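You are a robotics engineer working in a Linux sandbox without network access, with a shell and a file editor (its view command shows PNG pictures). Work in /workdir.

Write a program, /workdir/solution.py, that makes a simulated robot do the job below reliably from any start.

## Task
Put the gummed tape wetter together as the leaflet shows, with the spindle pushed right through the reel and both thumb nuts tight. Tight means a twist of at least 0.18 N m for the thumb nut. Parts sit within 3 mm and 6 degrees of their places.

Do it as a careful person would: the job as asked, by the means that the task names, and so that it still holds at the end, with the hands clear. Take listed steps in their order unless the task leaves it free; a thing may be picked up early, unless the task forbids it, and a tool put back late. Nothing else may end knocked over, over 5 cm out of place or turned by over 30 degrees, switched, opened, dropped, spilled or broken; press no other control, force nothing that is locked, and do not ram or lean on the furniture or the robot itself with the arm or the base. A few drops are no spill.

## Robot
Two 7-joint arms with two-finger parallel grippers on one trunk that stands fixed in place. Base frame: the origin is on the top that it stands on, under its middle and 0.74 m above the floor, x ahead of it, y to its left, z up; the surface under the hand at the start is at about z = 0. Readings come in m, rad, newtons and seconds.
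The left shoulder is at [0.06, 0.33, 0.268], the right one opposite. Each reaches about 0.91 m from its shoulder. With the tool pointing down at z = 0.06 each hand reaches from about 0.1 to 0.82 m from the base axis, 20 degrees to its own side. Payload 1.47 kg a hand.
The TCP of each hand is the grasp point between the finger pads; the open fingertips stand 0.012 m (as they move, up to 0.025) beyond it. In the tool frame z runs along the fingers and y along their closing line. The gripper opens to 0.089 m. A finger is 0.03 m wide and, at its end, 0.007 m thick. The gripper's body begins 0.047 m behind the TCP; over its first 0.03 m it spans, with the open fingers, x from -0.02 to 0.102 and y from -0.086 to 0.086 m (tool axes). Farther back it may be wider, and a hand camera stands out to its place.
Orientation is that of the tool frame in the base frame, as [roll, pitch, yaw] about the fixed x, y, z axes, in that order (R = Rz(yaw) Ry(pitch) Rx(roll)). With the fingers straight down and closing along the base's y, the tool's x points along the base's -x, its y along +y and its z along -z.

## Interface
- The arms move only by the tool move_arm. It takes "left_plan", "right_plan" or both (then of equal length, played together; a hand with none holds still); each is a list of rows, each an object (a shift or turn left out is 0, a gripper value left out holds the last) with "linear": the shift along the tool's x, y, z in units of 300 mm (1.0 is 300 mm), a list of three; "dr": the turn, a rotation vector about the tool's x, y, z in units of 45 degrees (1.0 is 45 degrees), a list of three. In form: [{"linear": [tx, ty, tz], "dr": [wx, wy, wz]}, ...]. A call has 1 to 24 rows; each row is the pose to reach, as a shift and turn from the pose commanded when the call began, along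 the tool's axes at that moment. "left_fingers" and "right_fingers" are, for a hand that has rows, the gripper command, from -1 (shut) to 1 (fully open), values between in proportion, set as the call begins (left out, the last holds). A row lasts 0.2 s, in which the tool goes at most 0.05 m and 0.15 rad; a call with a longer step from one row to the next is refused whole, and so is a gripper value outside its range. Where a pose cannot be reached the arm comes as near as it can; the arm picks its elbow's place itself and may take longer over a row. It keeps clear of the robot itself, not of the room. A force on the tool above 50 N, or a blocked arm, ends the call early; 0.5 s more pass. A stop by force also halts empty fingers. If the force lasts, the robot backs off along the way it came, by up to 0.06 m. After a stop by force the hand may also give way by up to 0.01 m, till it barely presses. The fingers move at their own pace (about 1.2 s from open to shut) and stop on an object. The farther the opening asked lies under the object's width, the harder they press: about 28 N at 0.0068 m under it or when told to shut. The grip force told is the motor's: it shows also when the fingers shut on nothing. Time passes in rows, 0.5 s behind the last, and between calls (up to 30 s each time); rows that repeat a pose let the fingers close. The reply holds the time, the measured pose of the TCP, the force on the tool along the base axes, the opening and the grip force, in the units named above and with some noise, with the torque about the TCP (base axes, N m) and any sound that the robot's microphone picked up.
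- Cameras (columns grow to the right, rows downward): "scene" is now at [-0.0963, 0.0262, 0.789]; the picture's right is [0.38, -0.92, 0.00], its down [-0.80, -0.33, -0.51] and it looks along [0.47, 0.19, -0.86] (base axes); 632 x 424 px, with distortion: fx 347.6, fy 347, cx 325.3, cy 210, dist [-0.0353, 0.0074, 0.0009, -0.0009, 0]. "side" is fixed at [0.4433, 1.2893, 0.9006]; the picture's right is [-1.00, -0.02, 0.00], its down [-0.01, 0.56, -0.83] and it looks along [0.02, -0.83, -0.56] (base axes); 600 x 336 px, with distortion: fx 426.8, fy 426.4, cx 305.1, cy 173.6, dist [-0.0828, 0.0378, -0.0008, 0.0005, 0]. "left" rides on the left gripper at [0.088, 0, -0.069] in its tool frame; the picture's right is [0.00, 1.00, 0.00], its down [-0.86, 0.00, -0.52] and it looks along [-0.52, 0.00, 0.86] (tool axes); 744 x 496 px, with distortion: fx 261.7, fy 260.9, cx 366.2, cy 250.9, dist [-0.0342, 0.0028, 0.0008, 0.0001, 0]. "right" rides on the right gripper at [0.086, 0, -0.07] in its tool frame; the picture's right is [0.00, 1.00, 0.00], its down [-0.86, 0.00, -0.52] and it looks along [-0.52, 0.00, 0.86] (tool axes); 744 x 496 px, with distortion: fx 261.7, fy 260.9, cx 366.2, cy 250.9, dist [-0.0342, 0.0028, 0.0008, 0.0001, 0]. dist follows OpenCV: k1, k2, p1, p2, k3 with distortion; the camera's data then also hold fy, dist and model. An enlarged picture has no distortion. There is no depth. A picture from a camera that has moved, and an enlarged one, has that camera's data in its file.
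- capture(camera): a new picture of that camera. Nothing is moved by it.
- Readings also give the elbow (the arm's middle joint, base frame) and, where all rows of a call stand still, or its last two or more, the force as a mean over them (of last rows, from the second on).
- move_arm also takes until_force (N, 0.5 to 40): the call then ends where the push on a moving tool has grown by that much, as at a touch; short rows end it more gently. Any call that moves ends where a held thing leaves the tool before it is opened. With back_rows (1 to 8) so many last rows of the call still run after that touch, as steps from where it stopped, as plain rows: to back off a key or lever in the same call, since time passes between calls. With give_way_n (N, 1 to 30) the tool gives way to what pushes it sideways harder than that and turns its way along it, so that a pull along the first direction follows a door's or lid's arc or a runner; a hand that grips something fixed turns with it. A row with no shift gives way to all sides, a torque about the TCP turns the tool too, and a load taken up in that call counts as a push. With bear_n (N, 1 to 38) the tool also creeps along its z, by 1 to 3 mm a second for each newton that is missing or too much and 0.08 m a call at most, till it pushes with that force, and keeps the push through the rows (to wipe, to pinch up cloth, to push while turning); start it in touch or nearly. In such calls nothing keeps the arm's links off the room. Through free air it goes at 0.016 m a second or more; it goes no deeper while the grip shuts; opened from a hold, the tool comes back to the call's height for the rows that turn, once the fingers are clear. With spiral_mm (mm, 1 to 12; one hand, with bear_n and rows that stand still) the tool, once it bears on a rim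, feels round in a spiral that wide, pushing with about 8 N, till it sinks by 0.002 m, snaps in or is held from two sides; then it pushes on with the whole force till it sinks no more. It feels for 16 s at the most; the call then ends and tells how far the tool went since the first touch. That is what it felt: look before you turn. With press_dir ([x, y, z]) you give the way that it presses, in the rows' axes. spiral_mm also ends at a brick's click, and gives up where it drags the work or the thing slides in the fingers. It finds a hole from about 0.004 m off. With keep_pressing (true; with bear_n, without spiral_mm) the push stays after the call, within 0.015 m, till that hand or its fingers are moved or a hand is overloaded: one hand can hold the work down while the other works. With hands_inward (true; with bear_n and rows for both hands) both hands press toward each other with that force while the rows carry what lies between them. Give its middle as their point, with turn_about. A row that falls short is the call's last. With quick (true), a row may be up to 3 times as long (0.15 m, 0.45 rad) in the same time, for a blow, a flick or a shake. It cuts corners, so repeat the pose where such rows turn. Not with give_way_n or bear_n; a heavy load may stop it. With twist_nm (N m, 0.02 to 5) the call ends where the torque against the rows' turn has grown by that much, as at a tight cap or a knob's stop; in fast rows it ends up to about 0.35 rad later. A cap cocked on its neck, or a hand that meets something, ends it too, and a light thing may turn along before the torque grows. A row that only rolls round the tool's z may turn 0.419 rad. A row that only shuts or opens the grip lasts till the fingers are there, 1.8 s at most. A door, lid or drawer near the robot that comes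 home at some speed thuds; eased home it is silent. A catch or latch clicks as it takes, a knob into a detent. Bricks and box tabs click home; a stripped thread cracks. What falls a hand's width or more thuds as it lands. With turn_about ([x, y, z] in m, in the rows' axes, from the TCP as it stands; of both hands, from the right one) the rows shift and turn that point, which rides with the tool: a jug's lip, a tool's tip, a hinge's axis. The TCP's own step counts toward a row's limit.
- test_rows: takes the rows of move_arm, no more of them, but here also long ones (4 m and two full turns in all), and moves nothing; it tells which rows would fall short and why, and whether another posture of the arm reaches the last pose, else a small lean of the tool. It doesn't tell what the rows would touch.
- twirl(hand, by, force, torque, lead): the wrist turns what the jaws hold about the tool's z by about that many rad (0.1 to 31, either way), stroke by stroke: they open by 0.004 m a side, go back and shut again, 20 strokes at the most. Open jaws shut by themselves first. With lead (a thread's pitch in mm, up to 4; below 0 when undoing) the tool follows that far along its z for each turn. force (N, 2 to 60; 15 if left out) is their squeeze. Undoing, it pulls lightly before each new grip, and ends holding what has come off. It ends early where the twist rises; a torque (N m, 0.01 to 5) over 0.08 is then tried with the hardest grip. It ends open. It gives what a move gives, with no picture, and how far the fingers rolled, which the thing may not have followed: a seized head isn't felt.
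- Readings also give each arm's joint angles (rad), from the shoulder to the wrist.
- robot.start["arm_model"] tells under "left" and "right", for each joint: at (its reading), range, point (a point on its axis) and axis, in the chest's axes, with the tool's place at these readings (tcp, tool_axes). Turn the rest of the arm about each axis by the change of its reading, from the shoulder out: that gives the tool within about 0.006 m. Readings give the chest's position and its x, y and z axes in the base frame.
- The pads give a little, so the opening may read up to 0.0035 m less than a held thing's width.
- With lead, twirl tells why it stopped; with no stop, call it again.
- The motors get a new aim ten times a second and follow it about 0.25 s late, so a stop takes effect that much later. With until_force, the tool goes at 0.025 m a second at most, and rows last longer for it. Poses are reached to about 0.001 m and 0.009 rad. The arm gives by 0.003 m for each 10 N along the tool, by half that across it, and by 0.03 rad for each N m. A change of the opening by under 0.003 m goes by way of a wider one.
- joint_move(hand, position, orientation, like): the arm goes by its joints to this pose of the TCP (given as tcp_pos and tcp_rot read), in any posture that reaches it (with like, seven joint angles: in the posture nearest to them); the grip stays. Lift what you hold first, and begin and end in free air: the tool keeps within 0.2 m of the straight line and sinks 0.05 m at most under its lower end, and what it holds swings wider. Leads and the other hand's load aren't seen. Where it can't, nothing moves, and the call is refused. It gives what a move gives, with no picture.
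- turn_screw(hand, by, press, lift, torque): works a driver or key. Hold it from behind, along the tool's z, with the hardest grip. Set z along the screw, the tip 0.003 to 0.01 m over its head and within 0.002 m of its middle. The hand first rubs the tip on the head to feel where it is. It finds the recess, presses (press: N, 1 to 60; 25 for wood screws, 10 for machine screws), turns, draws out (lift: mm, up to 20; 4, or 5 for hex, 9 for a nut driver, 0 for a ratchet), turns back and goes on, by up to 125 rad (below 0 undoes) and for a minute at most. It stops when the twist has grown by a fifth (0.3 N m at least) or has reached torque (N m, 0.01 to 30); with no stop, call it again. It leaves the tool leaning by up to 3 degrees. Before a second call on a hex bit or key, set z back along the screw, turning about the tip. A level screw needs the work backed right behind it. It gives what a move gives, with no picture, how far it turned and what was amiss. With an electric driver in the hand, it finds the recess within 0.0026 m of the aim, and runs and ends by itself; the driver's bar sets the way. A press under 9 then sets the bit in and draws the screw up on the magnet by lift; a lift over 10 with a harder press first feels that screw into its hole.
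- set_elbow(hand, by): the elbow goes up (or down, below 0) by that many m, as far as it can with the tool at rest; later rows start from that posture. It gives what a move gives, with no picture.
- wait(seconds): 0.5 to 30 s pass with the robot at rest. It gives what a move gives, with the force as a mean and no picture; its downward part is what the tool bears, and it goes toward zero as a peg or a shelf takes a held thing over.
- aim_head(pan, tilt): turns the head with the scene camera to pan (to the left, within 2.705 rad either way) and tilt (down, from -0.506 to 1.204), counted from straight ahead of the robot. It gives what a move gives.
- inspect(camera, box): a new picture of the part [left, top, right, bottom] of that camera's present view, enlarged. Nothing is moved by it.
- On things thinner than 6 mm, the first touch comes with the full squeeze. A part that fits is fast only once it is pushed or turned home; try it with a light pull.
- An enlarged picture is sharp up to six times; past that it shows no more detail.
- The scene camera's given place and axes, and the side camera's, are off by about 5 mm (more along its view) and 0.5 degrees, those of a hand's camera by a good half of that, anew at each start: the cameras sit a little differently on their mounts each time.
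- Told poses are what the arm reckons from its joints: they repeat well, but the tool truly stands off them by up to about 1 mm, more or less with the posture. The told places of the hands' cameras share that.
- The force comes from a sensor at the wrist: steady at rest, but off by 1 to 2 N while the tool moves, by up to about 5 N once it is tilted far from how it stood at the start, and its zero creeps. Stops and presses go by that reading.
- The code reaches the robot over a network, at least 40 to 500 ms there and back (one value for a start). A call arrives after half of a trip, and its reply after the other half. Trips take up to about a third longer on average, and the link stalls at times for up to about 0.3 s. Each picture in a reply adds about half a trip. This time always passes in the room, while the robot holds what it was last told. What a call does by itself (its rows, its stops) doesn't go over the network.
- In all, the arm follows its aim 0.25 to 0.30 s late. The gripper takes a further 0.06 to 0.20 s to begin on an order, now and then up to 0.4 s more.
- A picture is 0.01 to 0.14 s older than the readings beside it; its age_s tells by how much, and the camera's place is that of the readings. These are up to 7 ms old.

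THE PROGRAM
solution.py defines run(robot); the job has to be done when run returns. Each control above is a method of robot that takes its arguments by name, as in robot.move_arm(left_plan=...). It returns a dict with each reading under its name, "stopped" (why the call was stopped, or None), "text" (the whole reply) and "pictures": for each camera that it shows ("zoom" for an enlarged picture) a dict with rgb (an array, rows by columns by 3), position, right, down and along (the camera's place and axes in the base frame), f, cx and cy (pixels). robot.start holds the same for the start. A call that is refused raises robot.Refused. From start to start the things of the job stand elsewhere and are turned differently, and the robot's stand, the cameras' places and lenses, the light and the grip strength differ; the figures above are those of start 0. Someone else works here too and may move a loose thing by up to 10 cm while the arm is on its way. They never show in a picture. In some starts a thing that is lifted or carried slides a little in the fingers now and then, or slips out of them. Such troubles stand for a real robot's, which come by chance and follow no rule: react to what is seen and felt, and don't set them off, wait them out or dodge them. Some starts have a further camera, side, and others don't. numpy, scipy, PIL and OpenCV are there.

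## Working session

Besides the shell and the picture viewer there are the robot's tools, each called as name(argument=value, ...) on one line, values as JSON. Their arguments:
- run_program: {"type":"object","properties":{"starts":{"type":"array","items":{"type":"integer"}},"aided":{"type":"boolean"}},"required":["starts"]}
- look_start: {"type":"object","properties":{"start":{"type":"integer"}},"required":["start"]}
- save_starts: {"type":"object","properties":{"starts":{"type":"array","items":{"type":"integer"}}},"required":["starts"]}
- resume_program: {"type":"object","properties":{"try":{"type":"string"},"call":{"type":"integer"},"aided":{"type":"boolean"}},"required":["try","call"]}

Start 0 reads:
time: 0.0
left_tcp_pos: [0.3329, 0.3218, 0.3613]
left_tcp_rot: [3.141, 0.0, -3.14]
left_ft_force: [0.0, 0.0, 0.0]
left_ft_torque: [0.0, 0.0, 0.0]
left_grip_width: 0.0887
left_gripper_force: 0.1
left_joint angles: [1.035, -0.908, -0.56, 2.218, -0.438, 1.731, -2.548]
left_elbow: [-0.02, 0.5189, 0.4841]
right_tcp_pos: [0.4623, -0.0193, 0.3726]
right_tcp_rot: [-3.141, 0.0, -3.14]
right_ft_force: [0.0, 0.0, 0.0]
right_ft_torque: [0.0, 0.0, 0.0]
right_grip_width: 0.0887
right_gripper_force: 0.0
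right_joint angles: [0.461, 0.124, 0.216, 1.482, -0.026, 1.539, -2.466]
right_elbow: [0.1329, -0.281, 0.552]
chest position: [-0.0001, 0.0, 0.268]
chest axes: [[1.0, 0.0, 0.0], [0.0, 1.0, 0.0], [0.0, 0.0, 1.0]]
head pan, tilt: [0.391, 1.04]
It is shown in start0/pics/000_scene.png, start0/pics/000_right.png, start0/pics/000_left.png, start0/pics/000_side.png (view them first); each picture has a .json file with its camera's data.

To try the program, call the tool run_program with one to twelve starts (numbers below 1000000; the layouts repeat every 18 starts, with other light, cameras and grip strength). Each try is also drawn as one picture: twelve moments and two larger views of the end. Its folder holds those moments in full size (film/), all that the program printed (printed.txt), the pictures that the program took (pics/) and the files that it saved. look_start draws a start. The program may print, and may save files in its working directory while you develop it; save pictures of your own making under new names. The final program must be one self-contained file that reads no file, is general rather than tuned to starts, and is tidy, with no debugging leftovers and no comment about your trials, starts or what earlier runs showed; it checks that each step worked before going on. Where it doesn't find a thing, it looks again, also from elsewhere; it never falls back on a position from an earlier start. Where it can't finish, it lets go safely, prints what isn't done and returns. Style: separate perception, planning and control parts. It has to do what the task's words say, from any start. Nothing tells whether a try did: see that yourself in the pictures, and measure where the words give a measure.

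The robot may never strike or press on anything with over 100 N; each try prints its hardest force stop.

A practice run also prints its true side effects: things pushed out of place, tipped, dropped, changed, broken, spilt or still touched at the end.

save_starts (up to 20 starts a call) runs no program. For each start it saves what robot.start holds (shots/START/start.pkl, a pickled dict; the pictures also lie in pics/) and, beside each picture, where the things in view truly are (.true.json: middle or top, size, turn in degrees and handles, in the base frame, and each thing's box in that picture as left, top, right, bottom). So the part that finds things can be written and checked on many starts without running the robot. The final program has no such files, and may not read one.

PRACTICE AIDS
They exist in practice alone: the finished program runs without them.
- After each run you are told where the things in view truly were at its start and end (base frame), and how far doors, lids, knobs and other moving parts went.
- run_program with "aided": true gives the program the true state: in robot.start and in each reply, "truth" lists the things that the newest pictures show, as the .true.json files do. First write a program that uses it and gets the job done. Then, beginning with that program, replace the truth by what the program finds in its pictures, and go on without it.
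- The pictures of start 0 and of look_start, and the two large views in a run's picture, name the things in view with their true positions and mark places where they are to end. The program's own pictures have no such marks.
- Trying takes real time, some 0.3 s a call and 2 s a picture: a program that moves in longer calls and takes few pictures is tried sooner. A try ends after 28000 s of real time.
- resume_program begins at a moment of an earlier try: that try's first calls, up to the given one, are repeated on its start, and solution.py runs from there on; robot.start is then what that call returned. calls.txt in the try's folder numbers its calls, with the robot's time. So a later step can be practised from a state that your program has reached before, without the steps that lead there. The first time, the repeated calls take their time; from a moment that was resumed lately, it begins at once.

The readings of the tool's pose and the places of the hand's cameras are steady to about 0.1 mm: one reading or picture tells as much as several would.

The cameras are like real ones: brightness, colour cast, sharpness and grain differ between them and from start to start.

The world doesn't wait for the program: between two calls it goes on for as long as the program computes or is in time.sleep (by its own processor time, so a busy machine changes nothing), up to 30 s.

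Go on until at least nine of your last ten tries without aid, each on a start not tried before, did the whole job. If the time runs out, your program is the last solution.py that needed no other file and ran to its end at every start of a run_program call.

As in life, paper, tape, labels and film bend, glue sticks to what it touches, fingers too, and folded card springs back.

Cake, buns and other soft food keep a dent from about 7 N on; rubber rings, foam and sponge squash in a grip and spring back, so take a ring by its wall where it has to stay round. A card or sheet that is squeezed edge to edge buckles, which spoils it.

```bash
cd /workdir; ls -laR . | head -50; cat start0/pics/*.json
```

```text
.:
total 16
drwxr-xr-x  4 agent agent 4096 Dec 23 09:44 .
drwxr-xr-x 22 root  root  4096 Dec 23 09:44 ..
drwxr-xr-x  2 agent agent 4096 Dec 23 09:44 pics
drwxr-xr-x  3 agent agent 4096 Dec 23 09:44 start0

./pics:
total 8
drwxr-xr-x 2 agent agent 4096 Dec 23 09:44 .
drwxr-xr-x 4 agent agent 4096 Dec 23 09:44 ..

./start0:
total 12
drwxr-xr-x 3 agent agent 4096 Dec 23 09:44 .
drwxr-xr-x 4 agent agent 4096 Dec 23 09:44 ..
drwxr-xr-x 2 agent agent 4096 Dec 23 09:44 pics

./start0/pics:
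total 1740
drwxr-xr-x 2 agent agent   4096 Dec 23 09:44 .
drwxr-xr-x 3 agent agent   4096 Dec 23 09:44 ..
-rw-r--r-- 1 agent agent    273 Jan  1  1970 000_left.json
-rw-r--r-- 1 agent agent 535955 Jan  1  1970 000_left.png
-rw-r--r-- 1 agent agent    274 Jan  1  1970 000_right.json
-rw-r--r-- 1 agent agent 553937 Jan  1  1970 000_right.png
-rw-r--r-- 1 agent agent    277 Jan  1  1970 000_scene.json
-rw-r--r-- 1 agent agent 368709 Jan  1  1970 000_scene.png
-rw-r--r-- 1 agent agent    278 Jan  1  1970 000_side.json
-rw-r--r-- 1 agent agent 289438 Jan  1  1970 000_side.png
{"position": [0.2458, 0.321, 0.4311], "right": [-0.0015, 1.0, -0.0008], "down": [0.8553, 0.0017, 0.5181], "along": [0.5181, 0.0001, -0.8553], "f": 261.7, "cx": 366.2, "cy": 250.9, "fy": 260.9, "dist": [-0.0342, 0.0028, 0.0008, 0.0001, 0], "model": "radial", "age_s": 0.031}{"position": [0.3754, -0.0191, 0.4427], "right": [-0.0015, 1.0, 0.0008], "down": [0.8557, 0.0008, 0.5176], "along": [0.5176, 0.0015, -0.8557], "f": 261.7, "cx": 366.2, "cy": 250.9, "fy": 260.9, "dist": [-0.0342, 0.0028, 0.0008, 0.0001, 0], "model": "radial", "age_s": 0.033}{"position": [-0.0963, 0.0262, 0.789], "right": [0.3812, -0.9245, 0.0], "down": [-0.7971, -0.3287, -0.5065], "along": [0.4683, 0.1931, -0.8622], "f": 347.6, "cx": 325.3, "cy": 210.0, "fy": 347.0, "dist": [-0.0353, 0.0074, 0.0009, -0.0009, 0], "model": "radial", "age_s": 0.014}{"position": [0.4433, 1.2893, 0.9006], "right": [-0.9998, -0.0185, 0.0], "down": [-0.0103, 0.5601, -0.8284], "along": [0.0153, -0.8282, -0.5602], "f": 426.8, "cx": 305.1, "cy": 173.6, "fy": 426.4, "dist": [-0.0828, 0.0378, -0.0008, 0.0005, 0], "model": "radial", "age_s": 0.094}
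```

View /workdir/start0/pics/000_scene.png

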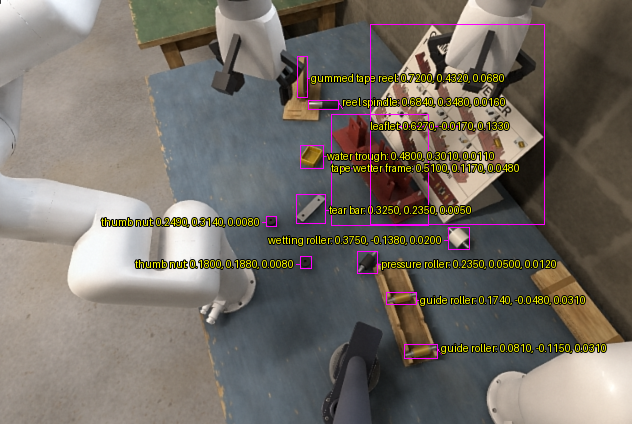

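View /workdir/start0/pics/000_right.png

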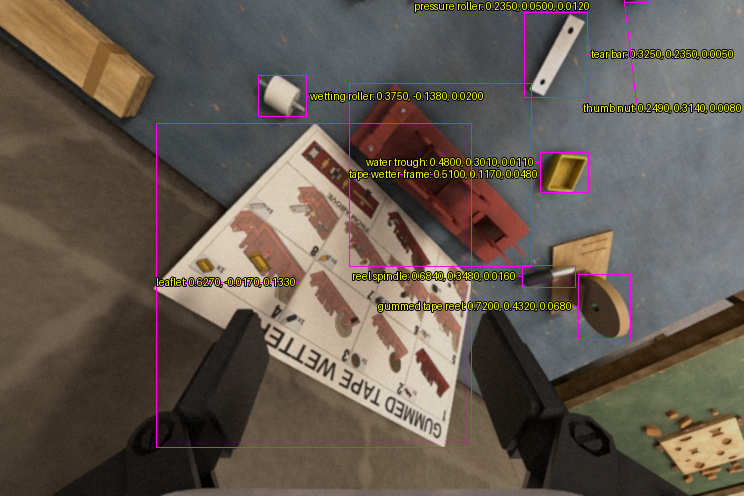

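View /workdir/start0/pics/000_left.png

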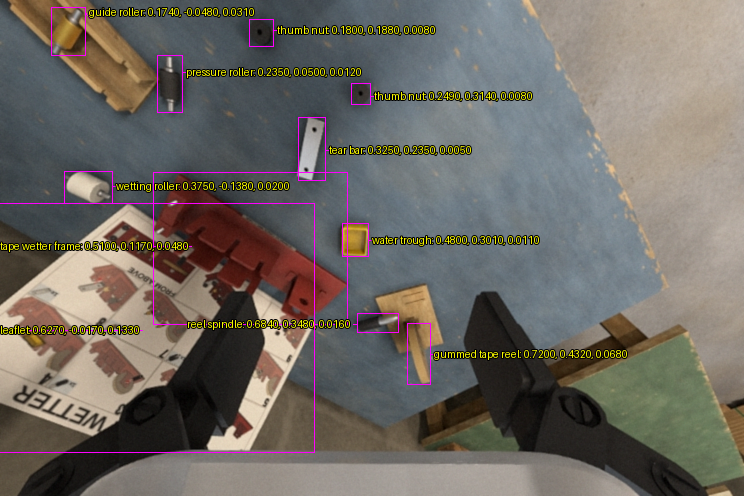

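View /workdir/start0/pics/000_side.png

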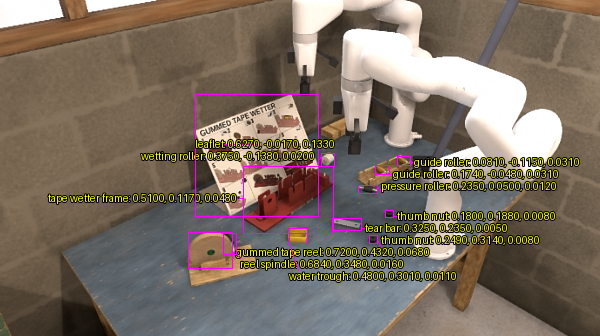

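save_starts(starts=[0,1,2,3,4,5,6,7,8,9,10,11,12,13,14,15,16,17])

```text
shots/0: start.pkl, pics/000_scene.true.json, pics/000_right.true.json, pics/000_left.true.json, pics/000_side.true.json
shots/1: start.pkl, pics/000_scene.true.json, pics/000_right.true.json, pics/000_left.true.json, pics/000_side.true.json
shots/2: start.pkl, pics/000_scene.true.json, pics/000_right.true.json, pics/000_left.true.json, pics/000_side.true.json
shots/3: start.pkl, pics/000_scene.true.json, pics/000_right.true.json, pics/000_left.true.json, pics/000_side.true.json
shots/4: start.pkl, pics/000_scene.true.json, pics/000_right.true.json, pics/000_left.true.json, pics/000_side.true.json
shots/5: start.pkl, pics/000_scene.true.json, pics/000_right.true.json, pics/000_left.true.json, pics/000_side.true.json
shots/6: start.pkl, pics/000_scene.true.json, pics/000_right.true.json, pics/000_left.true.json, pics/000_side.true.json
shots/7: start.pkl, pics/000_scene.true.json, pics/000_right.true.json, pics/000_left.true.json, pics/000_side.true.json
shots/8: start.pkl, pics/000_scene.true.json, pics/000_right.true.json, pics/000_left.true.json, pics/000_side.true.json
shots/9: start.pkl, pics/000_scene.true.json, pics/000_right.true.json, pics/000_left.true.json, pics/000_side.true.json
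shots/10: start.pkl, pics/000_scene.true.json, pics/000_right.true.json, pics/000_left.true.json, pics/000_side.true.json
shots/11: start.pkl, pics/000_scene.true.json, pics/000_right.true.json, pics/000_left.true.json, pics/000_side.true.json
shots/12: start.pkl, pics/000_scene.true.json, pics/000_right.true.json, pics/000_left.true.json, pics/000_side.true.json
shots/13: start.pkl, pics/000_scene.true.json, pics/000_right.true.json, pics/000_left.true.json, pics/000_side.true.json
shots/14: start.pkl, pics/000_scene.true.json, pics/000_right.true.json, pics/000_left.true.json, pics/000_side.true.json
shots/15: start.pkl, pics/000_scene.true.json, pics/000_right.true.json, pics/000_left.true.json, pics/000_side.true.json
shots/16: start.pkl, pics/000_scene.true.json, pics/000_right.true.json, pics/000_left.true.json, pics/000_side.true.json
shots/17: start.pkl, pics/000_scene.true.json, pics/000_right.true.json, pics/000_left.true.json, pics/000_side.true.json
```

```bash
cd /workdir; ls -R shots | head -40; nproc; free -g; python3 -c "import cv2, scipy, numpy, sys; print(cv2.__version__, scipy.__version__, numpy.__version__, sys.version)"; pip list 2>/dev/null
```

```text
shots:
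0
1
10
11
12
13
14
15
16
17
2
3
4
5
6
7
8
9

shots/0:
pics
start.pkl

shots/0/pics:
000_left.json
000_left.png
000_left.true.json
000_right.json
000_right.png
000_right.true.json
000_scene.json
000_scene.png
000_scene.true.json
000_side.json
000_side.png
000_side.true.json

shots/1:
pics
2
               total        used        free      shared  buff/cache   available
Mem:               3           0           3           0           0           3
Swap:              0           0           0
4.12.0 1.16.1 2.3.5 3.13.15 (main, Aug  5 2026, 12:25:43) [GCC 15.3.0]
```

```bash
cd /workdir; cat shots/0/pics/000_scene.true.json; echo; python3 -c "
import pickle
d=pickle.load(open('shots/0/start.pkl','rb'))
for k,v in d.items():
    if k=='pictures':
        for c,p in v.items(): print(c,{a:(b if a!='rgb' else b.shape) for a,b in p.items()})
    else: print(k,v)
"; which gcc g++ cc; python3 -c "import matplotlib"; python3 -c "import mujoco"; python3 -c "import numba"; python3 -c "import skimage"
```

```text
{"time_s": 0.0, "things": [{"name": "tape wetter frame", "centre": [0.51, 0.117, 0.048], "size": [0.35, 0.1, 0.096], "yaw": -131.0, "tilt": 0, "foot_top_z": [0.0, 0.096], "box": [331, 114, 428, 225]}, {"name": "gummed tape reel", "centre": [0.72, 0.432, 0.068], "size": [0.12, 0.016, 0.12], "yaw": -161.0, "tilt": 1, "foot_top_z": [0.007, 0.129], "box": [297, 56, 307, 97]}, {"name": "reel spindle", "centre": [0.684, 0.348, 0.016], "size": [0.025, 0.092, 0.025], "yaw": 25.0, "tilt": 5, "foot_top_z": [0.0, 0.033], "box": [308, 100, 338, 109]}, {"name": "water trough", "centre": [0.48, 0.301, 0.011], "size": [0.056, 0.045, 0.022], "yaw": -4.0, "tilt": 0, "foot_top_z": [0.0, 0.022], "box": [300, 145, 323, 168]}, {"name": "wetting roller", "centre": [0.375, -0.138, 0.02], "size":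 [0.04, 0.068, 0.04], "yaw": 148.0, "tilt": 0, "foot_top_z": [0.0, 0.04], "box": [448, 227, 469, 249]}, {"name": "guide roller", "centre": [0.174, -0.048, 0.031], "size": [0.018, 0.068, 0.018], "yaw": -144.0, "tilt": 6, "foot_top_z": [0.021, 0.041], "box": [386, 292, 416, 304]}, {"name": "pressure roller", "centre": [0.235, 0.05, 0.012], "size": [0.024, 0.068, 0.024], "yaw": 72.0, "tilt": 0, "foot_top_z": [0.0, 0.024], "box": [357, 251, 377, 273]}, {"name": "guide roller", "centre": [0.081, -0.115, 0.031], "size": [0.018, 0.068, 0.018], "yaw": -144.0, "tilt": 6, "foot_top_z": [0.021, 0.041], "box": [404, 344, 437, 358]}, {"name": "tear bar", "centre": [0.325, 0.235, 0.005], "size": [0.024, 0.09, 0.009], "yaw": 72.0, "tilt": 0, "foot_top_z": [0.0, 0.009], "box": [296, 194, 325, 223]}, {"name": "thumb nut", "centre": [0.249, 0.314, 0.008], "size": [0.026, 0.026, 0.015], "yaw": -43.0, "tilt": 0, "foot_top_z": [0.0, 0.015], "box": [266, 216, 276, 226]}, {"name": "thumb nut", "centre": [0.18, 0.188, 0.008], "size": [0.026, 0.026, 0.015], "yaw": -148.0, "tilt": 0, "foot_top_z": [0.0, 0.015], "box": [300, 256, 311, 268]}, {"name": "leaflet", "centre": [0.627, -0.017, 0.133], "size": [0.42, 0.193, 0.265], "yaw": -135.0, "tilt": 0, "foot_top_z": [0.0, 0.265], "box": [370, 24, 544, 224]}]}
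stopped None
text time: 0.0
left_tcp_pos: [0.3329, 0.3218, 0.3613]
left_tcp_rot: [3.141, 0.0, -3.14]
left_ft_force: [0.0, 0.0, 0.0]
left_ft_torque: [0.0, 0.0, 0.0]
left_grip_width: 0.0887
left_gripper_force: 0.1
left_joint angles: [1.035, -0.908, -0.56, 2.218, -0.438, 1.731, -2.548]
left_elbow: [-0.02, 0.5189, 0.4841]
right_tcp_pos: [0.4623, -0.0193, 0.3726]
right_tcp_rot: [-3.141, 0.0, -3.14]
right_ft_force: [0.0, 0.0, 0.0]
right_ft_torque: [0.0, 0.0, 0.0]
right_grip_width: 0.0887
right_gripper_force: 0.0
right_joint angles: [0.461, 0.124, 0.216, 1.482, -0.026, 1.539, -2.466]
right_elbow: [0.1329, -0.281, 0.552]
chest position: [-0.0001, 0.0, 0.268]
chest axes: [[1.0, 0.0, 0.0], [0.0, 1.0, 0.0], [0.0, 0.0, 1.0]]
head pan, tilt: [0.391, 1.04]
time 0.0
left_tcp_pos [0.3329, 0.3218, 0.3613]
left_tcp_rot [3.141, 0.0, -3.14]
left_ft_force [0.0, 0.0, 0.0]
left_ft_torque [0.0, 0.0, 0.0]
left_grip_width 0.0887
left_gripper_force 0.1
left_joint angles [1.035, -0.908, -0.56, 2.218, -0.438, 1.731, -2.548]
left_elbow [-0.02, 0.5189, 0.4841]
right_tcp_pos [0.4623, -0.0193, 0.3726]
right_tcp_rot [-3.141, 0.0, -3.14]
right_ft_force [0.0, 0.0, 0.0]
right_ft_torque [0.0, 0.0, 0.0]
right_grip_width 0.0887
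right_gripper_force 0.0
right_joint angles [0.461, 0.124, 0.216, 1.482, -0.026, 1.539, -2.466]
right_elbow [0.1329, -0.281, 0.552]
chest position [-0.0001, 0.0, 0.268]
chest axes [[1.0, 0.0, 0.0], [0.0, 1.0, 0.0], [0.0, 0.0, 1.0]]
head pan, tilt [0.391, 1.04]
scene {'position': array([-0.0963,  0.0262,  0.789 ]), 'right': array([ 0.3812, -0.9245,  0.    ]), 'down': array([-0.7971, -0.3287, -0.5065]), 'along': array([ 0.4683,  0.1931, -0.8622]), 'f': 347.6, 'cx': 325.3, 'cy': 210.0, 'fy': 347.0, 'dist': array([-0.0353,  0.0074,  0.0009, -0.0009,  0.    ]), 'model': 'radial', 'age_s': 0.014, 'rgb': (424, 632, 3)}
right {'position': array([ 0.3754, -0.0191,  0.4427]), 'right': array([-1.5e-03,  1.0e+00,  8.0e-04]), 'down': array([8.557e-01, 8.000e-04, 5.176e-01]), 'along': array([ 0.5176,  0.0015, -0.8557]), 'f': 261.7, 'cx': 366.2, 'cy': 250.9, 'fy': 260.9, 'dist': array([-0.0342,  0.0028,  0.0008,  0.0001,  0.    ]), 'model': 'radial', 'age_s': 0.033, 'rgb': (496, 744, 3)}
left {'position': array([0.2458, 0.321 , 0.4311]), 'right': array([-1.5e-03,  1.0e+00, -8.0e-04]), 'down': array([0.8553, 0.0017, 0.5181]), 'along': array([ 5.181e-01,  1.000e-04, -8.553e-01]), 'f': 261.7, 'cx': 366.2, 'cy': 250.9, 'fy': 260.9, 'dist': array([-0.0342,  0.0028,  0.0008,  0.0001,  0.    ]), 'model': 'radial', 'age_s': 0.031, 'rgb': (496, 744, 3)}
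side {'position': array([0.4433, 1.2893, 0.9006]), 'right': array([-0.9998, -0.0185,  0.    ]), 'down': array([-0.0103,  0.5601, -0.8284]), 'along': array([ 0.0153, -0.8282, -0.5602]), 'f': 426.8, 'cx': 305.1, 'cy': 173.6, 'fy': 426.4, 'dist': array([-0.0828,  0.0378, -0.0008,  0.0005,  0.    ]), 'model': 'radial', 'age_s': 0.094, 'rgb': (336, 600, 3)}
arm_model {'left': {'at': [1.03515, -0.90705, -0.56008, 2.21762, -0.43755, 1.73189, -2.54888], 'range': [[-3.05433, 3.05433], [-2.02458, 2.05949], [-3.05433, 3.05433], [-0.05236, 3.15905], [-3.05433, 3.05433], [-1.65806, 3.10669], [-3.05433, 3.05433]], 'point': [[0.06, 0.33, 0.0], [0.06, 0.33, 0.0], [-0.0578, 0.5285, 0.1805], [-0.0198, 0.5191, 0.2156], [0.2697, 0.3643, 0.3401], [0.2697, 0.3643, 0.3401], [0.3329, 0.3219, 0.2431]], 'axis': [[0.0, 0.0, -1.0], [0.8599, 0.5104, 0.0], [0.4021, -0.6774, -0.616], [0.5615, 0.7139, -0.4185], [-0.8194, 0.55, -0.1613], [0.5574, 0.8303, -0.0003], [-0.0006, 0.0007, 1.0]], 'slides': [False, False, False, False, False, False, False], 'tcp': [0.333, 0.3218, 0.0933], 'tool_axes': [[-1.0, -0.0016, -0.0006], [-0.0016, 1.0, -0.0007], [0.0006, -0.0007, -1.0]]}, 'right': {'at': [0.46147, 0.12339, 0.21607, 1.48091, -0.02635, 1.53938, -2.4665], 'range': [[-3.05433, 3.05433], [-2.02458, 2.05949], [-3.05433, 3.05433], [-0.05236, 3.15905], [-3.05433, 3.05433], [-1.65806, 3.10669], [-3.05433, 3.05433]], 'point': [[0.06, -0.33, 0.0], [0.06, -0.33, 0.0], [0.0923, -0.3139, 0.2908], [0.1329, -0.2812, 0.2845], [0.4029, -0.067, 0.3514], [0.4029, -0.067, 0.3514], [0.4622, -0.0193, 0.2544]], 'axis': [[0.0, 0.0, 1.0], [-0.4452, 0.8954, 0.0], [0.1102, 0.0548, 0.9924], [-0.6253, 0.7799, 0.0264], [0.7793, 0.6259, -0.0307], [-0.6262, 0.7797, 0.0001], [0.0004, 0.0004, -1.0]], 'slides': [False, False, False, False,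 False, False, False], 'tcp': [0.4623, -0.0193, 0.1046], 'tool_axes': [[-1.0, -0.0016, -0.0004], [-0.0016, 1.0, 0.0004], [0.0004, 0.0004, -1.0]]}}which: no gcc in (/usr/local/sbin:/usr/local/bin:/usr/sbin:/usr/bin:/sbin:/bin)
which: no g++ in (/usr/local/sbin:/usr/local/bin:/usr/sbin:/usr/bin:/sbin:/bin)
which: no cc in (/usr/local/sbin:/usr/local/bin:/usr/sbin:/usr/bin:/sbin:/bin)
Traceback (most recent call last):
  File "<string>", line 1, in <module>
    import matplotlib
ModuleNotFoundError: No module named 'matplotlib'
Traceback (most recent call last):
  File "<string>", line 1, in <module>
    import numba
ModuleNotFoundError: No module named 'numba'
Traceback (most recent call last):
  File "<string>", line 1, in <module>
    import skimage
ModuleNotFoundError: No module named 'skimage'
```

```bash
cd /workdir; mkdir -p tmp; python3 -c "
import cv2, numpy as np
for g in range(3):
    ims=[cv2.imread(f'shots/{i}/pics/000_scene.png') for i in range(6*g,6*g+6)]
    for i,im in enumerate(ims): cv2.putText(im,str(6*g+i),(10,30),0,1,(0,255,255),2)
    print([im.shape for im in ims])
    ims=[cv2.resize(im,(632,424)) for im in ims]
    cv2.imwrite(f'tmp/m{g}.png',np.vstack([np.hstack(ims[:3]),np.hstack(ims[3:])]))
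"
```

```text
[(424, 632, 3), (424, 632, 3), (424, 632, 3), (424, 632, 3), (424, 632, 3), (424, 632, 3)]
[(424, 632, 3), (424, 632, 3), (424, 632, 3), (424, 632, 3), (424, 632, 3), (424, 632, 3)]
[(424, 632, 3), (424, 632, 3), (424, 632, 3), (424, 632, 3), (424, 632, 3), (424, 632, 3)]
```

View /workdir/tmp/m0.png

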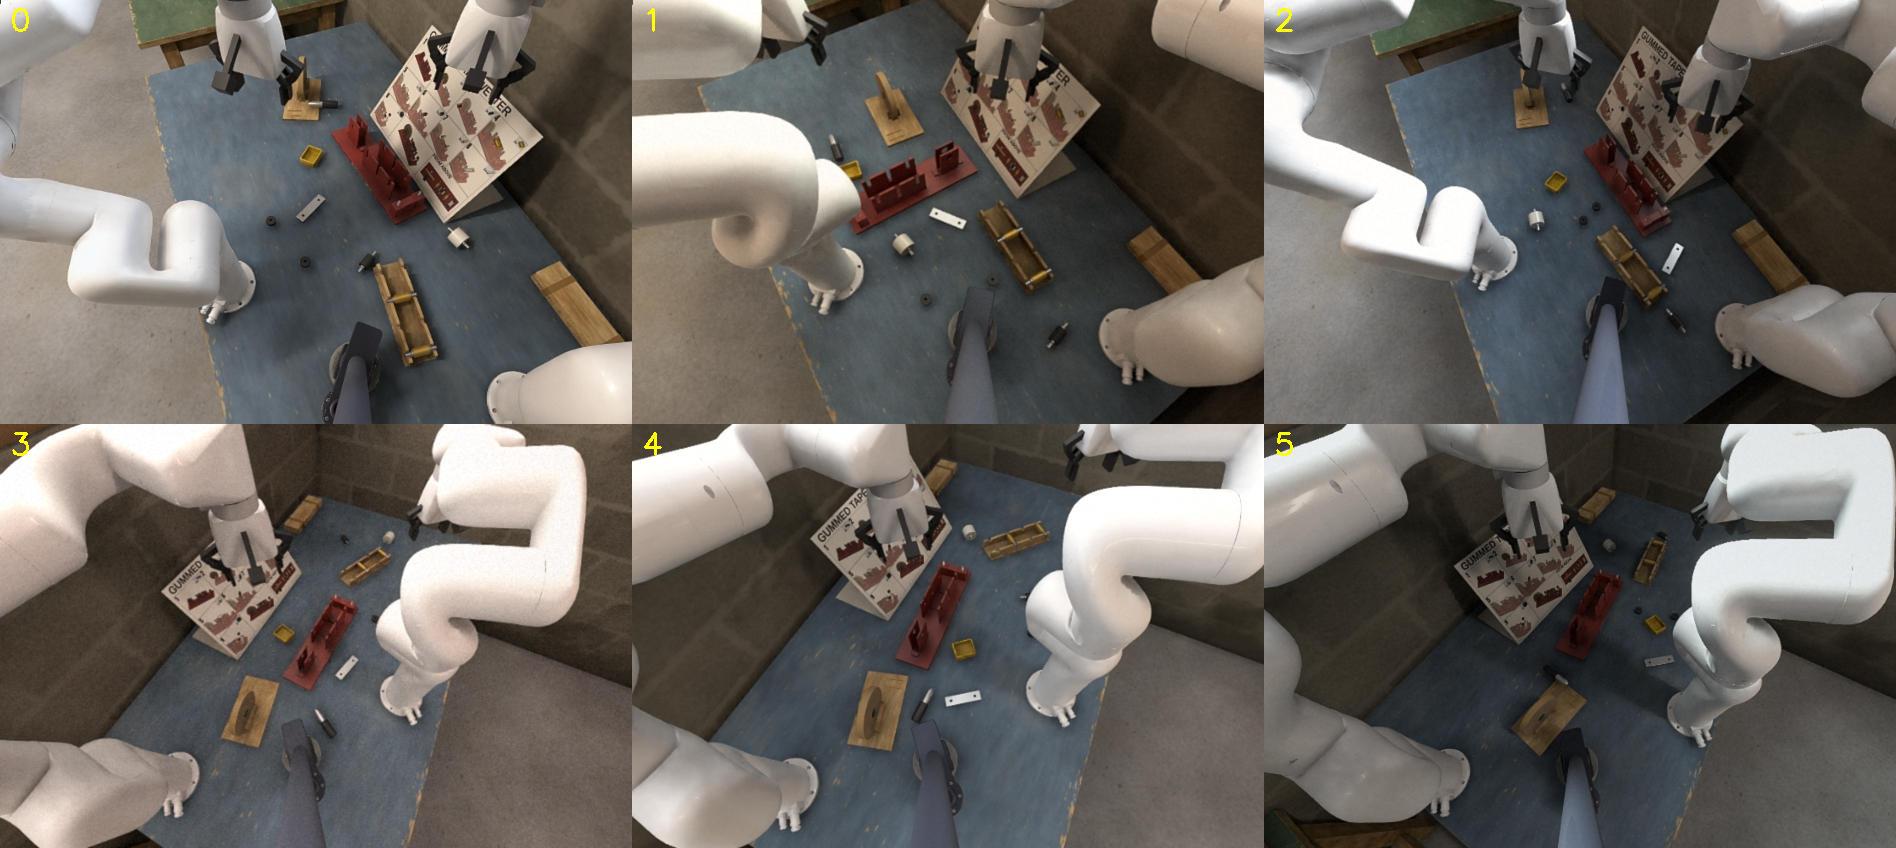

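View /workdir/tmp/m1.png

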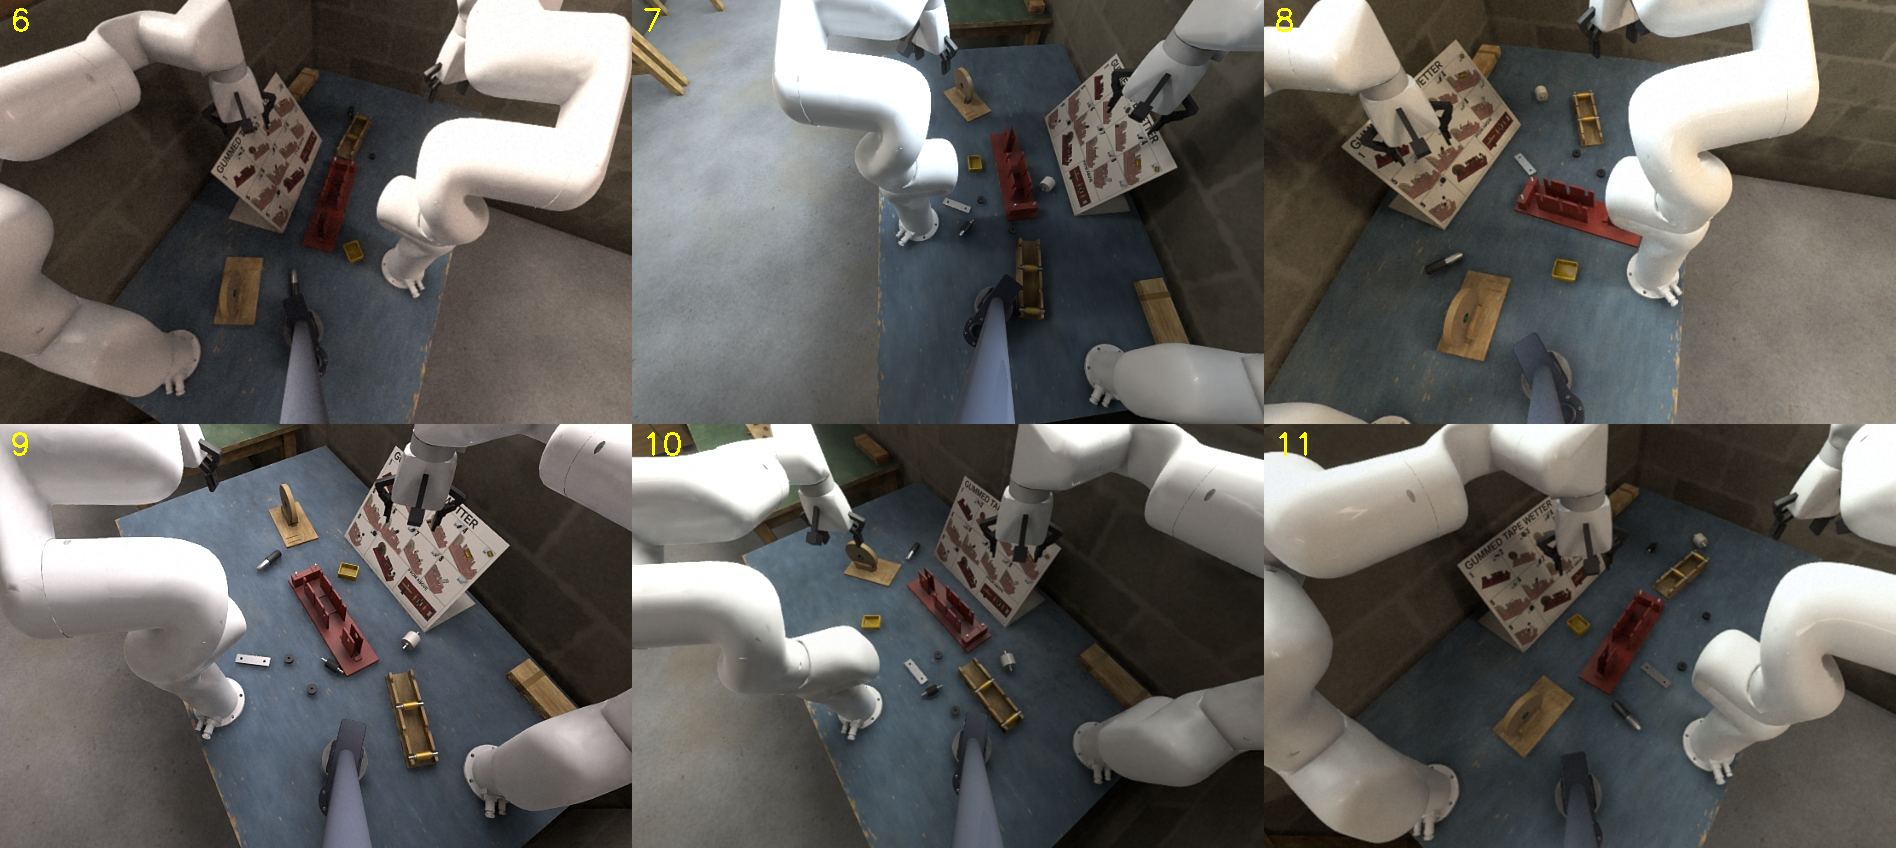

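View /workdir/tmp/m2.png

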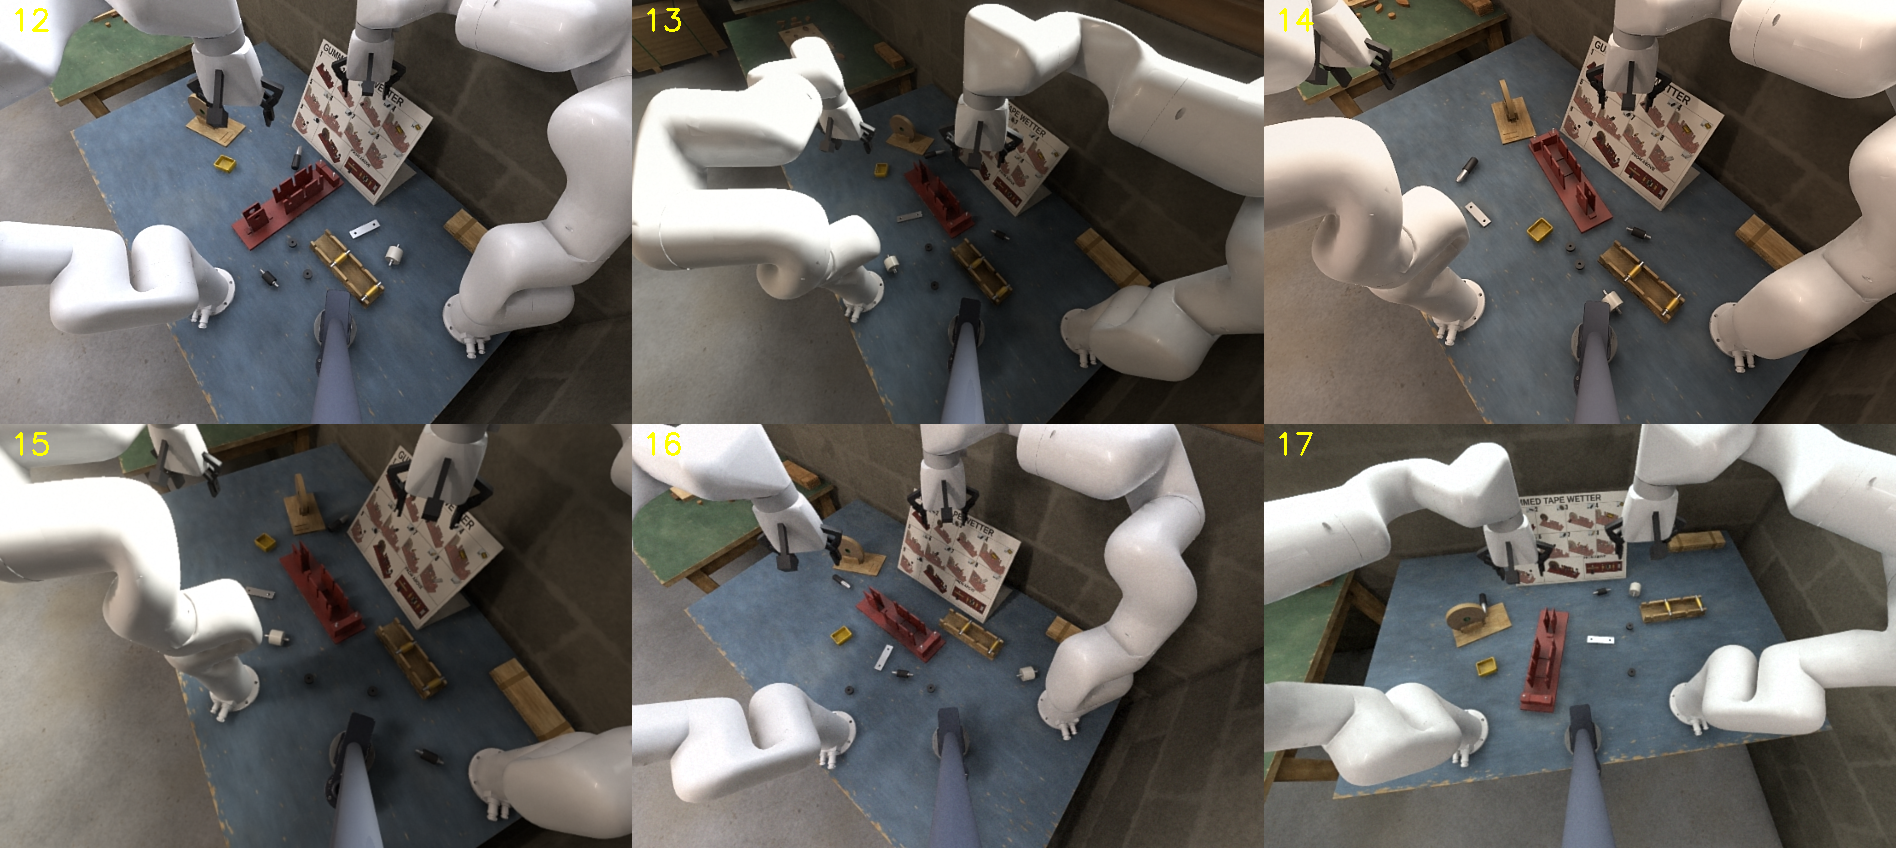

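```bash
cd /workdir; python3 -c "
import json,pickle,glob
for i in range(18):
    th={}
    allt=[]
    for f in sorted(glob.glob(f'shots/{i}/pics/*.true.json')):
        for t in json.load(open(f))['things']:
            k=(t['name'],tuple(t['centre']))
            th[k]=t
    d=pickle.load(open(f'shots/{i}/start.pkl','rb'))
    print('---',i,d['left_tcp_pos'],d['right_tcp_pos'],d['head pan, tilt'],d['chest position'],list(d['pictures']))
    for k in sorted(th):
        t=th[k]; print('  ',t['name'],t['centre'],t['size'],t['yaw'],t['tilt'])
" > tmp/layouts.txt; head -84 tmp/layouts.txt
```

```text
--- 0 [0.3329, 0.3218, 0.3613] [0.4623, -0.0193, 0.3726] [0.391, 1.04] [-0.0001, 0.0, 0.268] ['scene', 'right', 'left', 'side']
   guide roller [0.081, -0.115, 0.031] [0.018, 0.068, 0.018] -144.0 6
   guide roller [0.174, -0.048, 0.031] [0.018, 0.068, 0.018] -144.0 6
   gummed tape reel [0.72, 0.432, 0.068] [0.12, 0.016, 0.12] -161.0 1
   leaflet [0.627, -0.017, 0.133] [0.42, 0.193, 0.265] -135.0 0
   pressure roller [0.235, 0.05, 0.012] [0.024, 0.068, 0.024] 72.0 0
   reel spindle [0.684, 0.348, 0.016] [0.025, 0.092, 0.025] 25.0 5
   tape wetter frame [0.51, 0.117, 0.048] [0.35, 0.1, 0.096] -131.0 0
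   tear bar [0.325, 0.235, 0.005] [0.024, 0.09, 0.009] 72.0 0
   thumb nut [0.18, 0.188, 0.008] [0.026, 0.026, 0.015] -148.0 0
   thumb nut [0.249, 0.314, 0.008] [0.026, 0.026, 0.015] -43.0 0
   water trough [0.48, 0.301, 0.011] [0.056, 0.045, 0.022] -4.0 0
   wetting roller [0.375, -0.138, 0.02] [0.04, 0.068, 0.04] 148.0 0
--- 1 [0.3912, 0.4354, 0.3262] [0.3899, 0.0348, 0.3181] [0.218, 1.105] [-0.0, -0.0001, 0.268] ['scene', 'right', 'left', 'side']
   guide roller [0.145, -0.119, 0.031] [0.018, 0.068, 0.018] -139.0 6
   guide roller [0.231, -0.043, 0.031] [0.018, 0.068, 0.018] -139.0 6
   gummed tape reel [0.56, 0.356, 0.068] [0.12, 0.016, 0.12] -141.0 1
   leaflet [0.567, 0.018, 0.133] [0.42, 0.193, 0.265] -139.0 0
   pressure roller [0.034, -0.178, 0.012] [0.024, 0.068, 0.024] -121.0 0
   reel holder [0.54, 0.34, 0.02] [0.19, 0.11, 0.04] -141.0 0
   reel spindle [0.394, 0.46, 0.013] [0.025, 0.092, 0.025] 127.0 137
   roller rack [0.215, -0.058, 0.018] [0.225, 0.07, 0.036] -139.0 0
   tape wetter frame [0.32, 0.225, 0.048] [0.35, 0.1, 0.096] 134.0 0
   tear bar [0.252, 0.112, 0.005] [0.024, 0.09, 0.009] -12.0 0
   thumb nut [0.048, 0.113, 0.008] [0.026, 0.026, 0.015] -31.0 0
   thumb nut [0.123, -0.023, 0.008] [0.026, 0.026, 0.015] 171.0 0
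   water trough [0.325, 0.393, 0.011] [0.056, 0.045, 0.022] -55.0 0
   wetting roller [0.159, 0.195, 0.02] [0.04, 0.068, 0.04] -35.0 0
--- 2 [0.396, 0.2399, 0.3294] [0.385, -0.0732, 0.3218] [0.283, 1.108] [-0.0002, 0.0001, 0.268] ['scene', 'right', 'left', 'side']
   guide roller [0.083, -0.101, 0.031] [0.018, 0.068, 0.018] -128.0 6
   guide roller [0.154, -0.011, 0.031] [0.018, 0.068, 0.018] -128.0 6
   gummed tape reel [0.629, 0.45, 0.068] [0.12, 0.016, 0.12] -154.0 1
   leaflet [0.572, -0.005, 0.133] [0.42, 0.193, 0.265] -135.0 0
   pressure roller [0.035, -0.168, 0.012] [0.024, 0.068, 0.024] -37.0 0
   reel holder [0.606, 0.439, 0.02] [0.19, 0.11, 0.04] -154.0 0
   reel spindle [0.703, 0.336, 0.013] [0.025, 0.092, 0.025] -56.0 0
   roller rack [0.141, -0.028, 0.018] [0.225, 0.07, 0.036] -128.0 0
   tape wetter frame [0.387, 0.043, 0.048] [0.35, 0.1, 0.096] -134.0 0
   tear bar [0.193, -0.136, 0.005] [0.024, 0.09, 0.009] -106.0 0
   thumb nut [0.232, 0.129, 0.008] [0.026, 0.026, 0.015] 7.0 0
   thumb nut [0.285, 0.105, 0.008] [0.026, 0.026, 0.015] 30.0 0
   water trough [0.329, 0.244, 0.011] [0.056, 0.045, 0.022] -19.0 0
   wetting roller [0.192, 0.256, 0.02] [0.04, 0.068, 0.04] -59.0 0
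--- 3 [0.3192, -0.0257, 0.3806] [0.3895, -0.5091, 0.3037] [-0.347, 1.037] [-0.0, -0.0001, 0.2679] ['scene', 'right', 'left', 'side']
   guide roller [0.559, -0.421, 0.031] [0.018, 0.068, 0.018] -70.0 6
   guide roller [0.599, -0.529, 0.031] [0.018, 0.068, 0.018] -70.0 6
   gummed tape reel [0.147, 0.115, 0.068] [0.12, 0.016, 0.12] -33.0 1
   leaflet [0.556, 0.023, 0.133] [0.42, 0.193, 0.265] -47.0 0
   pressure roller [0.746, -0.425, 0.012] [0.024, 0.068, 0.024] 98.0 0
   reel holder [0.169, 0.101, 0.02] [0.19, 0.11, 0.04] -33.0 0
   reel spindle [0.061, -0.085, 0.013] [0.025, 0.092, 0.025] -74.0 0
   roller rack [0.567, -0.441, 0.018] [0.225, 0.07, 0.036] -70.0 0
   tape wetter frame [0.317, -0.174, 0.048] [0.35, 0.1, 0.096] -48.0 0
   tear bar [0.197, -0.211, 0.005] [0.024, 0.09, 0.009] 30.0 0
   thumb nut [0.326, -0.448, 0.008] [0.026, 0.026, 0.015] 30.0 0
   thumb nut [0.334, -0.372, 0.008] [0.026, 0.026, 0.015] 78.0 0
   water trough [0.38, -0.057, 0.011] [0.056, 0.045, 0.022] 32.0 0
   wetting roller [0.685, -0.602, 0.02] [0.04, 0.068, 0.04] -142.0 0
--- 4 [0.3839, -0.0772, 0.2993] [0.4122, -0.5158, 0.3621] [-0.354, 1.072] [-0.0001, -0.0001, 0.2681] ['scene', 'right', 'left', 'side']
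   guide roller [0.566, -0.446, 0.031] [0.018, 0.068, 0.018] -85.0 6
   guide roller [0.576, -0.561, 0.031] [0.018, 0.068, 0.018] -85.0 6
   gummed tape reel [0.147, 0.108, 0.068] [0.12, 0.016, 0.12] -28.0 1
   leaflet [0.632, -0.071, 0.133] [0.42, 0.193, 0.265] -46.0 0
   pressure roller [0.345, -0.413, 0.012] [0.024, 0.068, 0.024] 163.0 0
   reel holder [0.17, 0.096, 0.02] [0.19, 0.11, 0.04] -28.0 0
   reel spindle [0.14, -0.012, 0.013] [0.025, 0.092, 0.025] -135.0 0
   roller rack [0.568, -0.468, 0.018] [0.225, 0.07, 0.036] -85.0 0
   tape wetter frame [0.392, -0.126, 0.048] [0.35, 0.1, 0.096] -40.0 0
   tear bar [0.122, -0.112, 0.005] [0.024, 0.09, 0.009] -8.0 0
   thumb nut [0.233, -0.361, 0.008] [0.026, 0.026, 0.015] -18.0 0
   thumb nut [0.328, -0.457, 0.008] [0.026, 0.026, 0.015] -173.0 0
   water trough [0.249, -0.161, 0.011] [0.056, 0.045, 0.022] 86.0 0
   wetting roller [0.653, -0.332, 0.02] [0.04, 0.068, 0.04] 86.0 0
--- 5 [0.3917, -0.0211, 0.3756] [0.4318, -0.4736, 0.3006] [-0.243, 1.021] [-0.0001, -0.0001, 0.2678] ['scene', 'right', 'left', 'side']
   guide roller [0.62, -0.412, 0.031] [0.018, 0.068, 0.018] -37.0 6
   guide roller [0.711, -0.482, 0.031] [0.018, 0.068, 0.018] -37.0 6
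   gummed tape reel [0.135, 0.068, 0.068] [0.12, 0.016, 0.12] -53.0 1
   leaflet [0.605, 0.012, 0.133] [0.42, 0.193, 0.265] -49.0 0
   pressure roller [0.769, -0.528, 0.012] [0.024, 0.068, 0.024] -65.0 0
   reel holder [0.151, 0.047, 0.02] [0.19, 0.11, 0.04] -53.0 0
   reel spindle [0.255, 0.008, 0.017] [0.025, 0.092, 0.025] 126.0 11
   roller rack [0.637, -0.425, 0.018] [0.225, 0.07, 0.036] -37.0 0
   tape wetter frame [0.457, -0.15, 0.048] [0.35, 0.1, 0.096] -38.0 0
   tear bar [0.232, -0.306, 0.005] [0.024, 0.09, 0.009] 177.0 0
```

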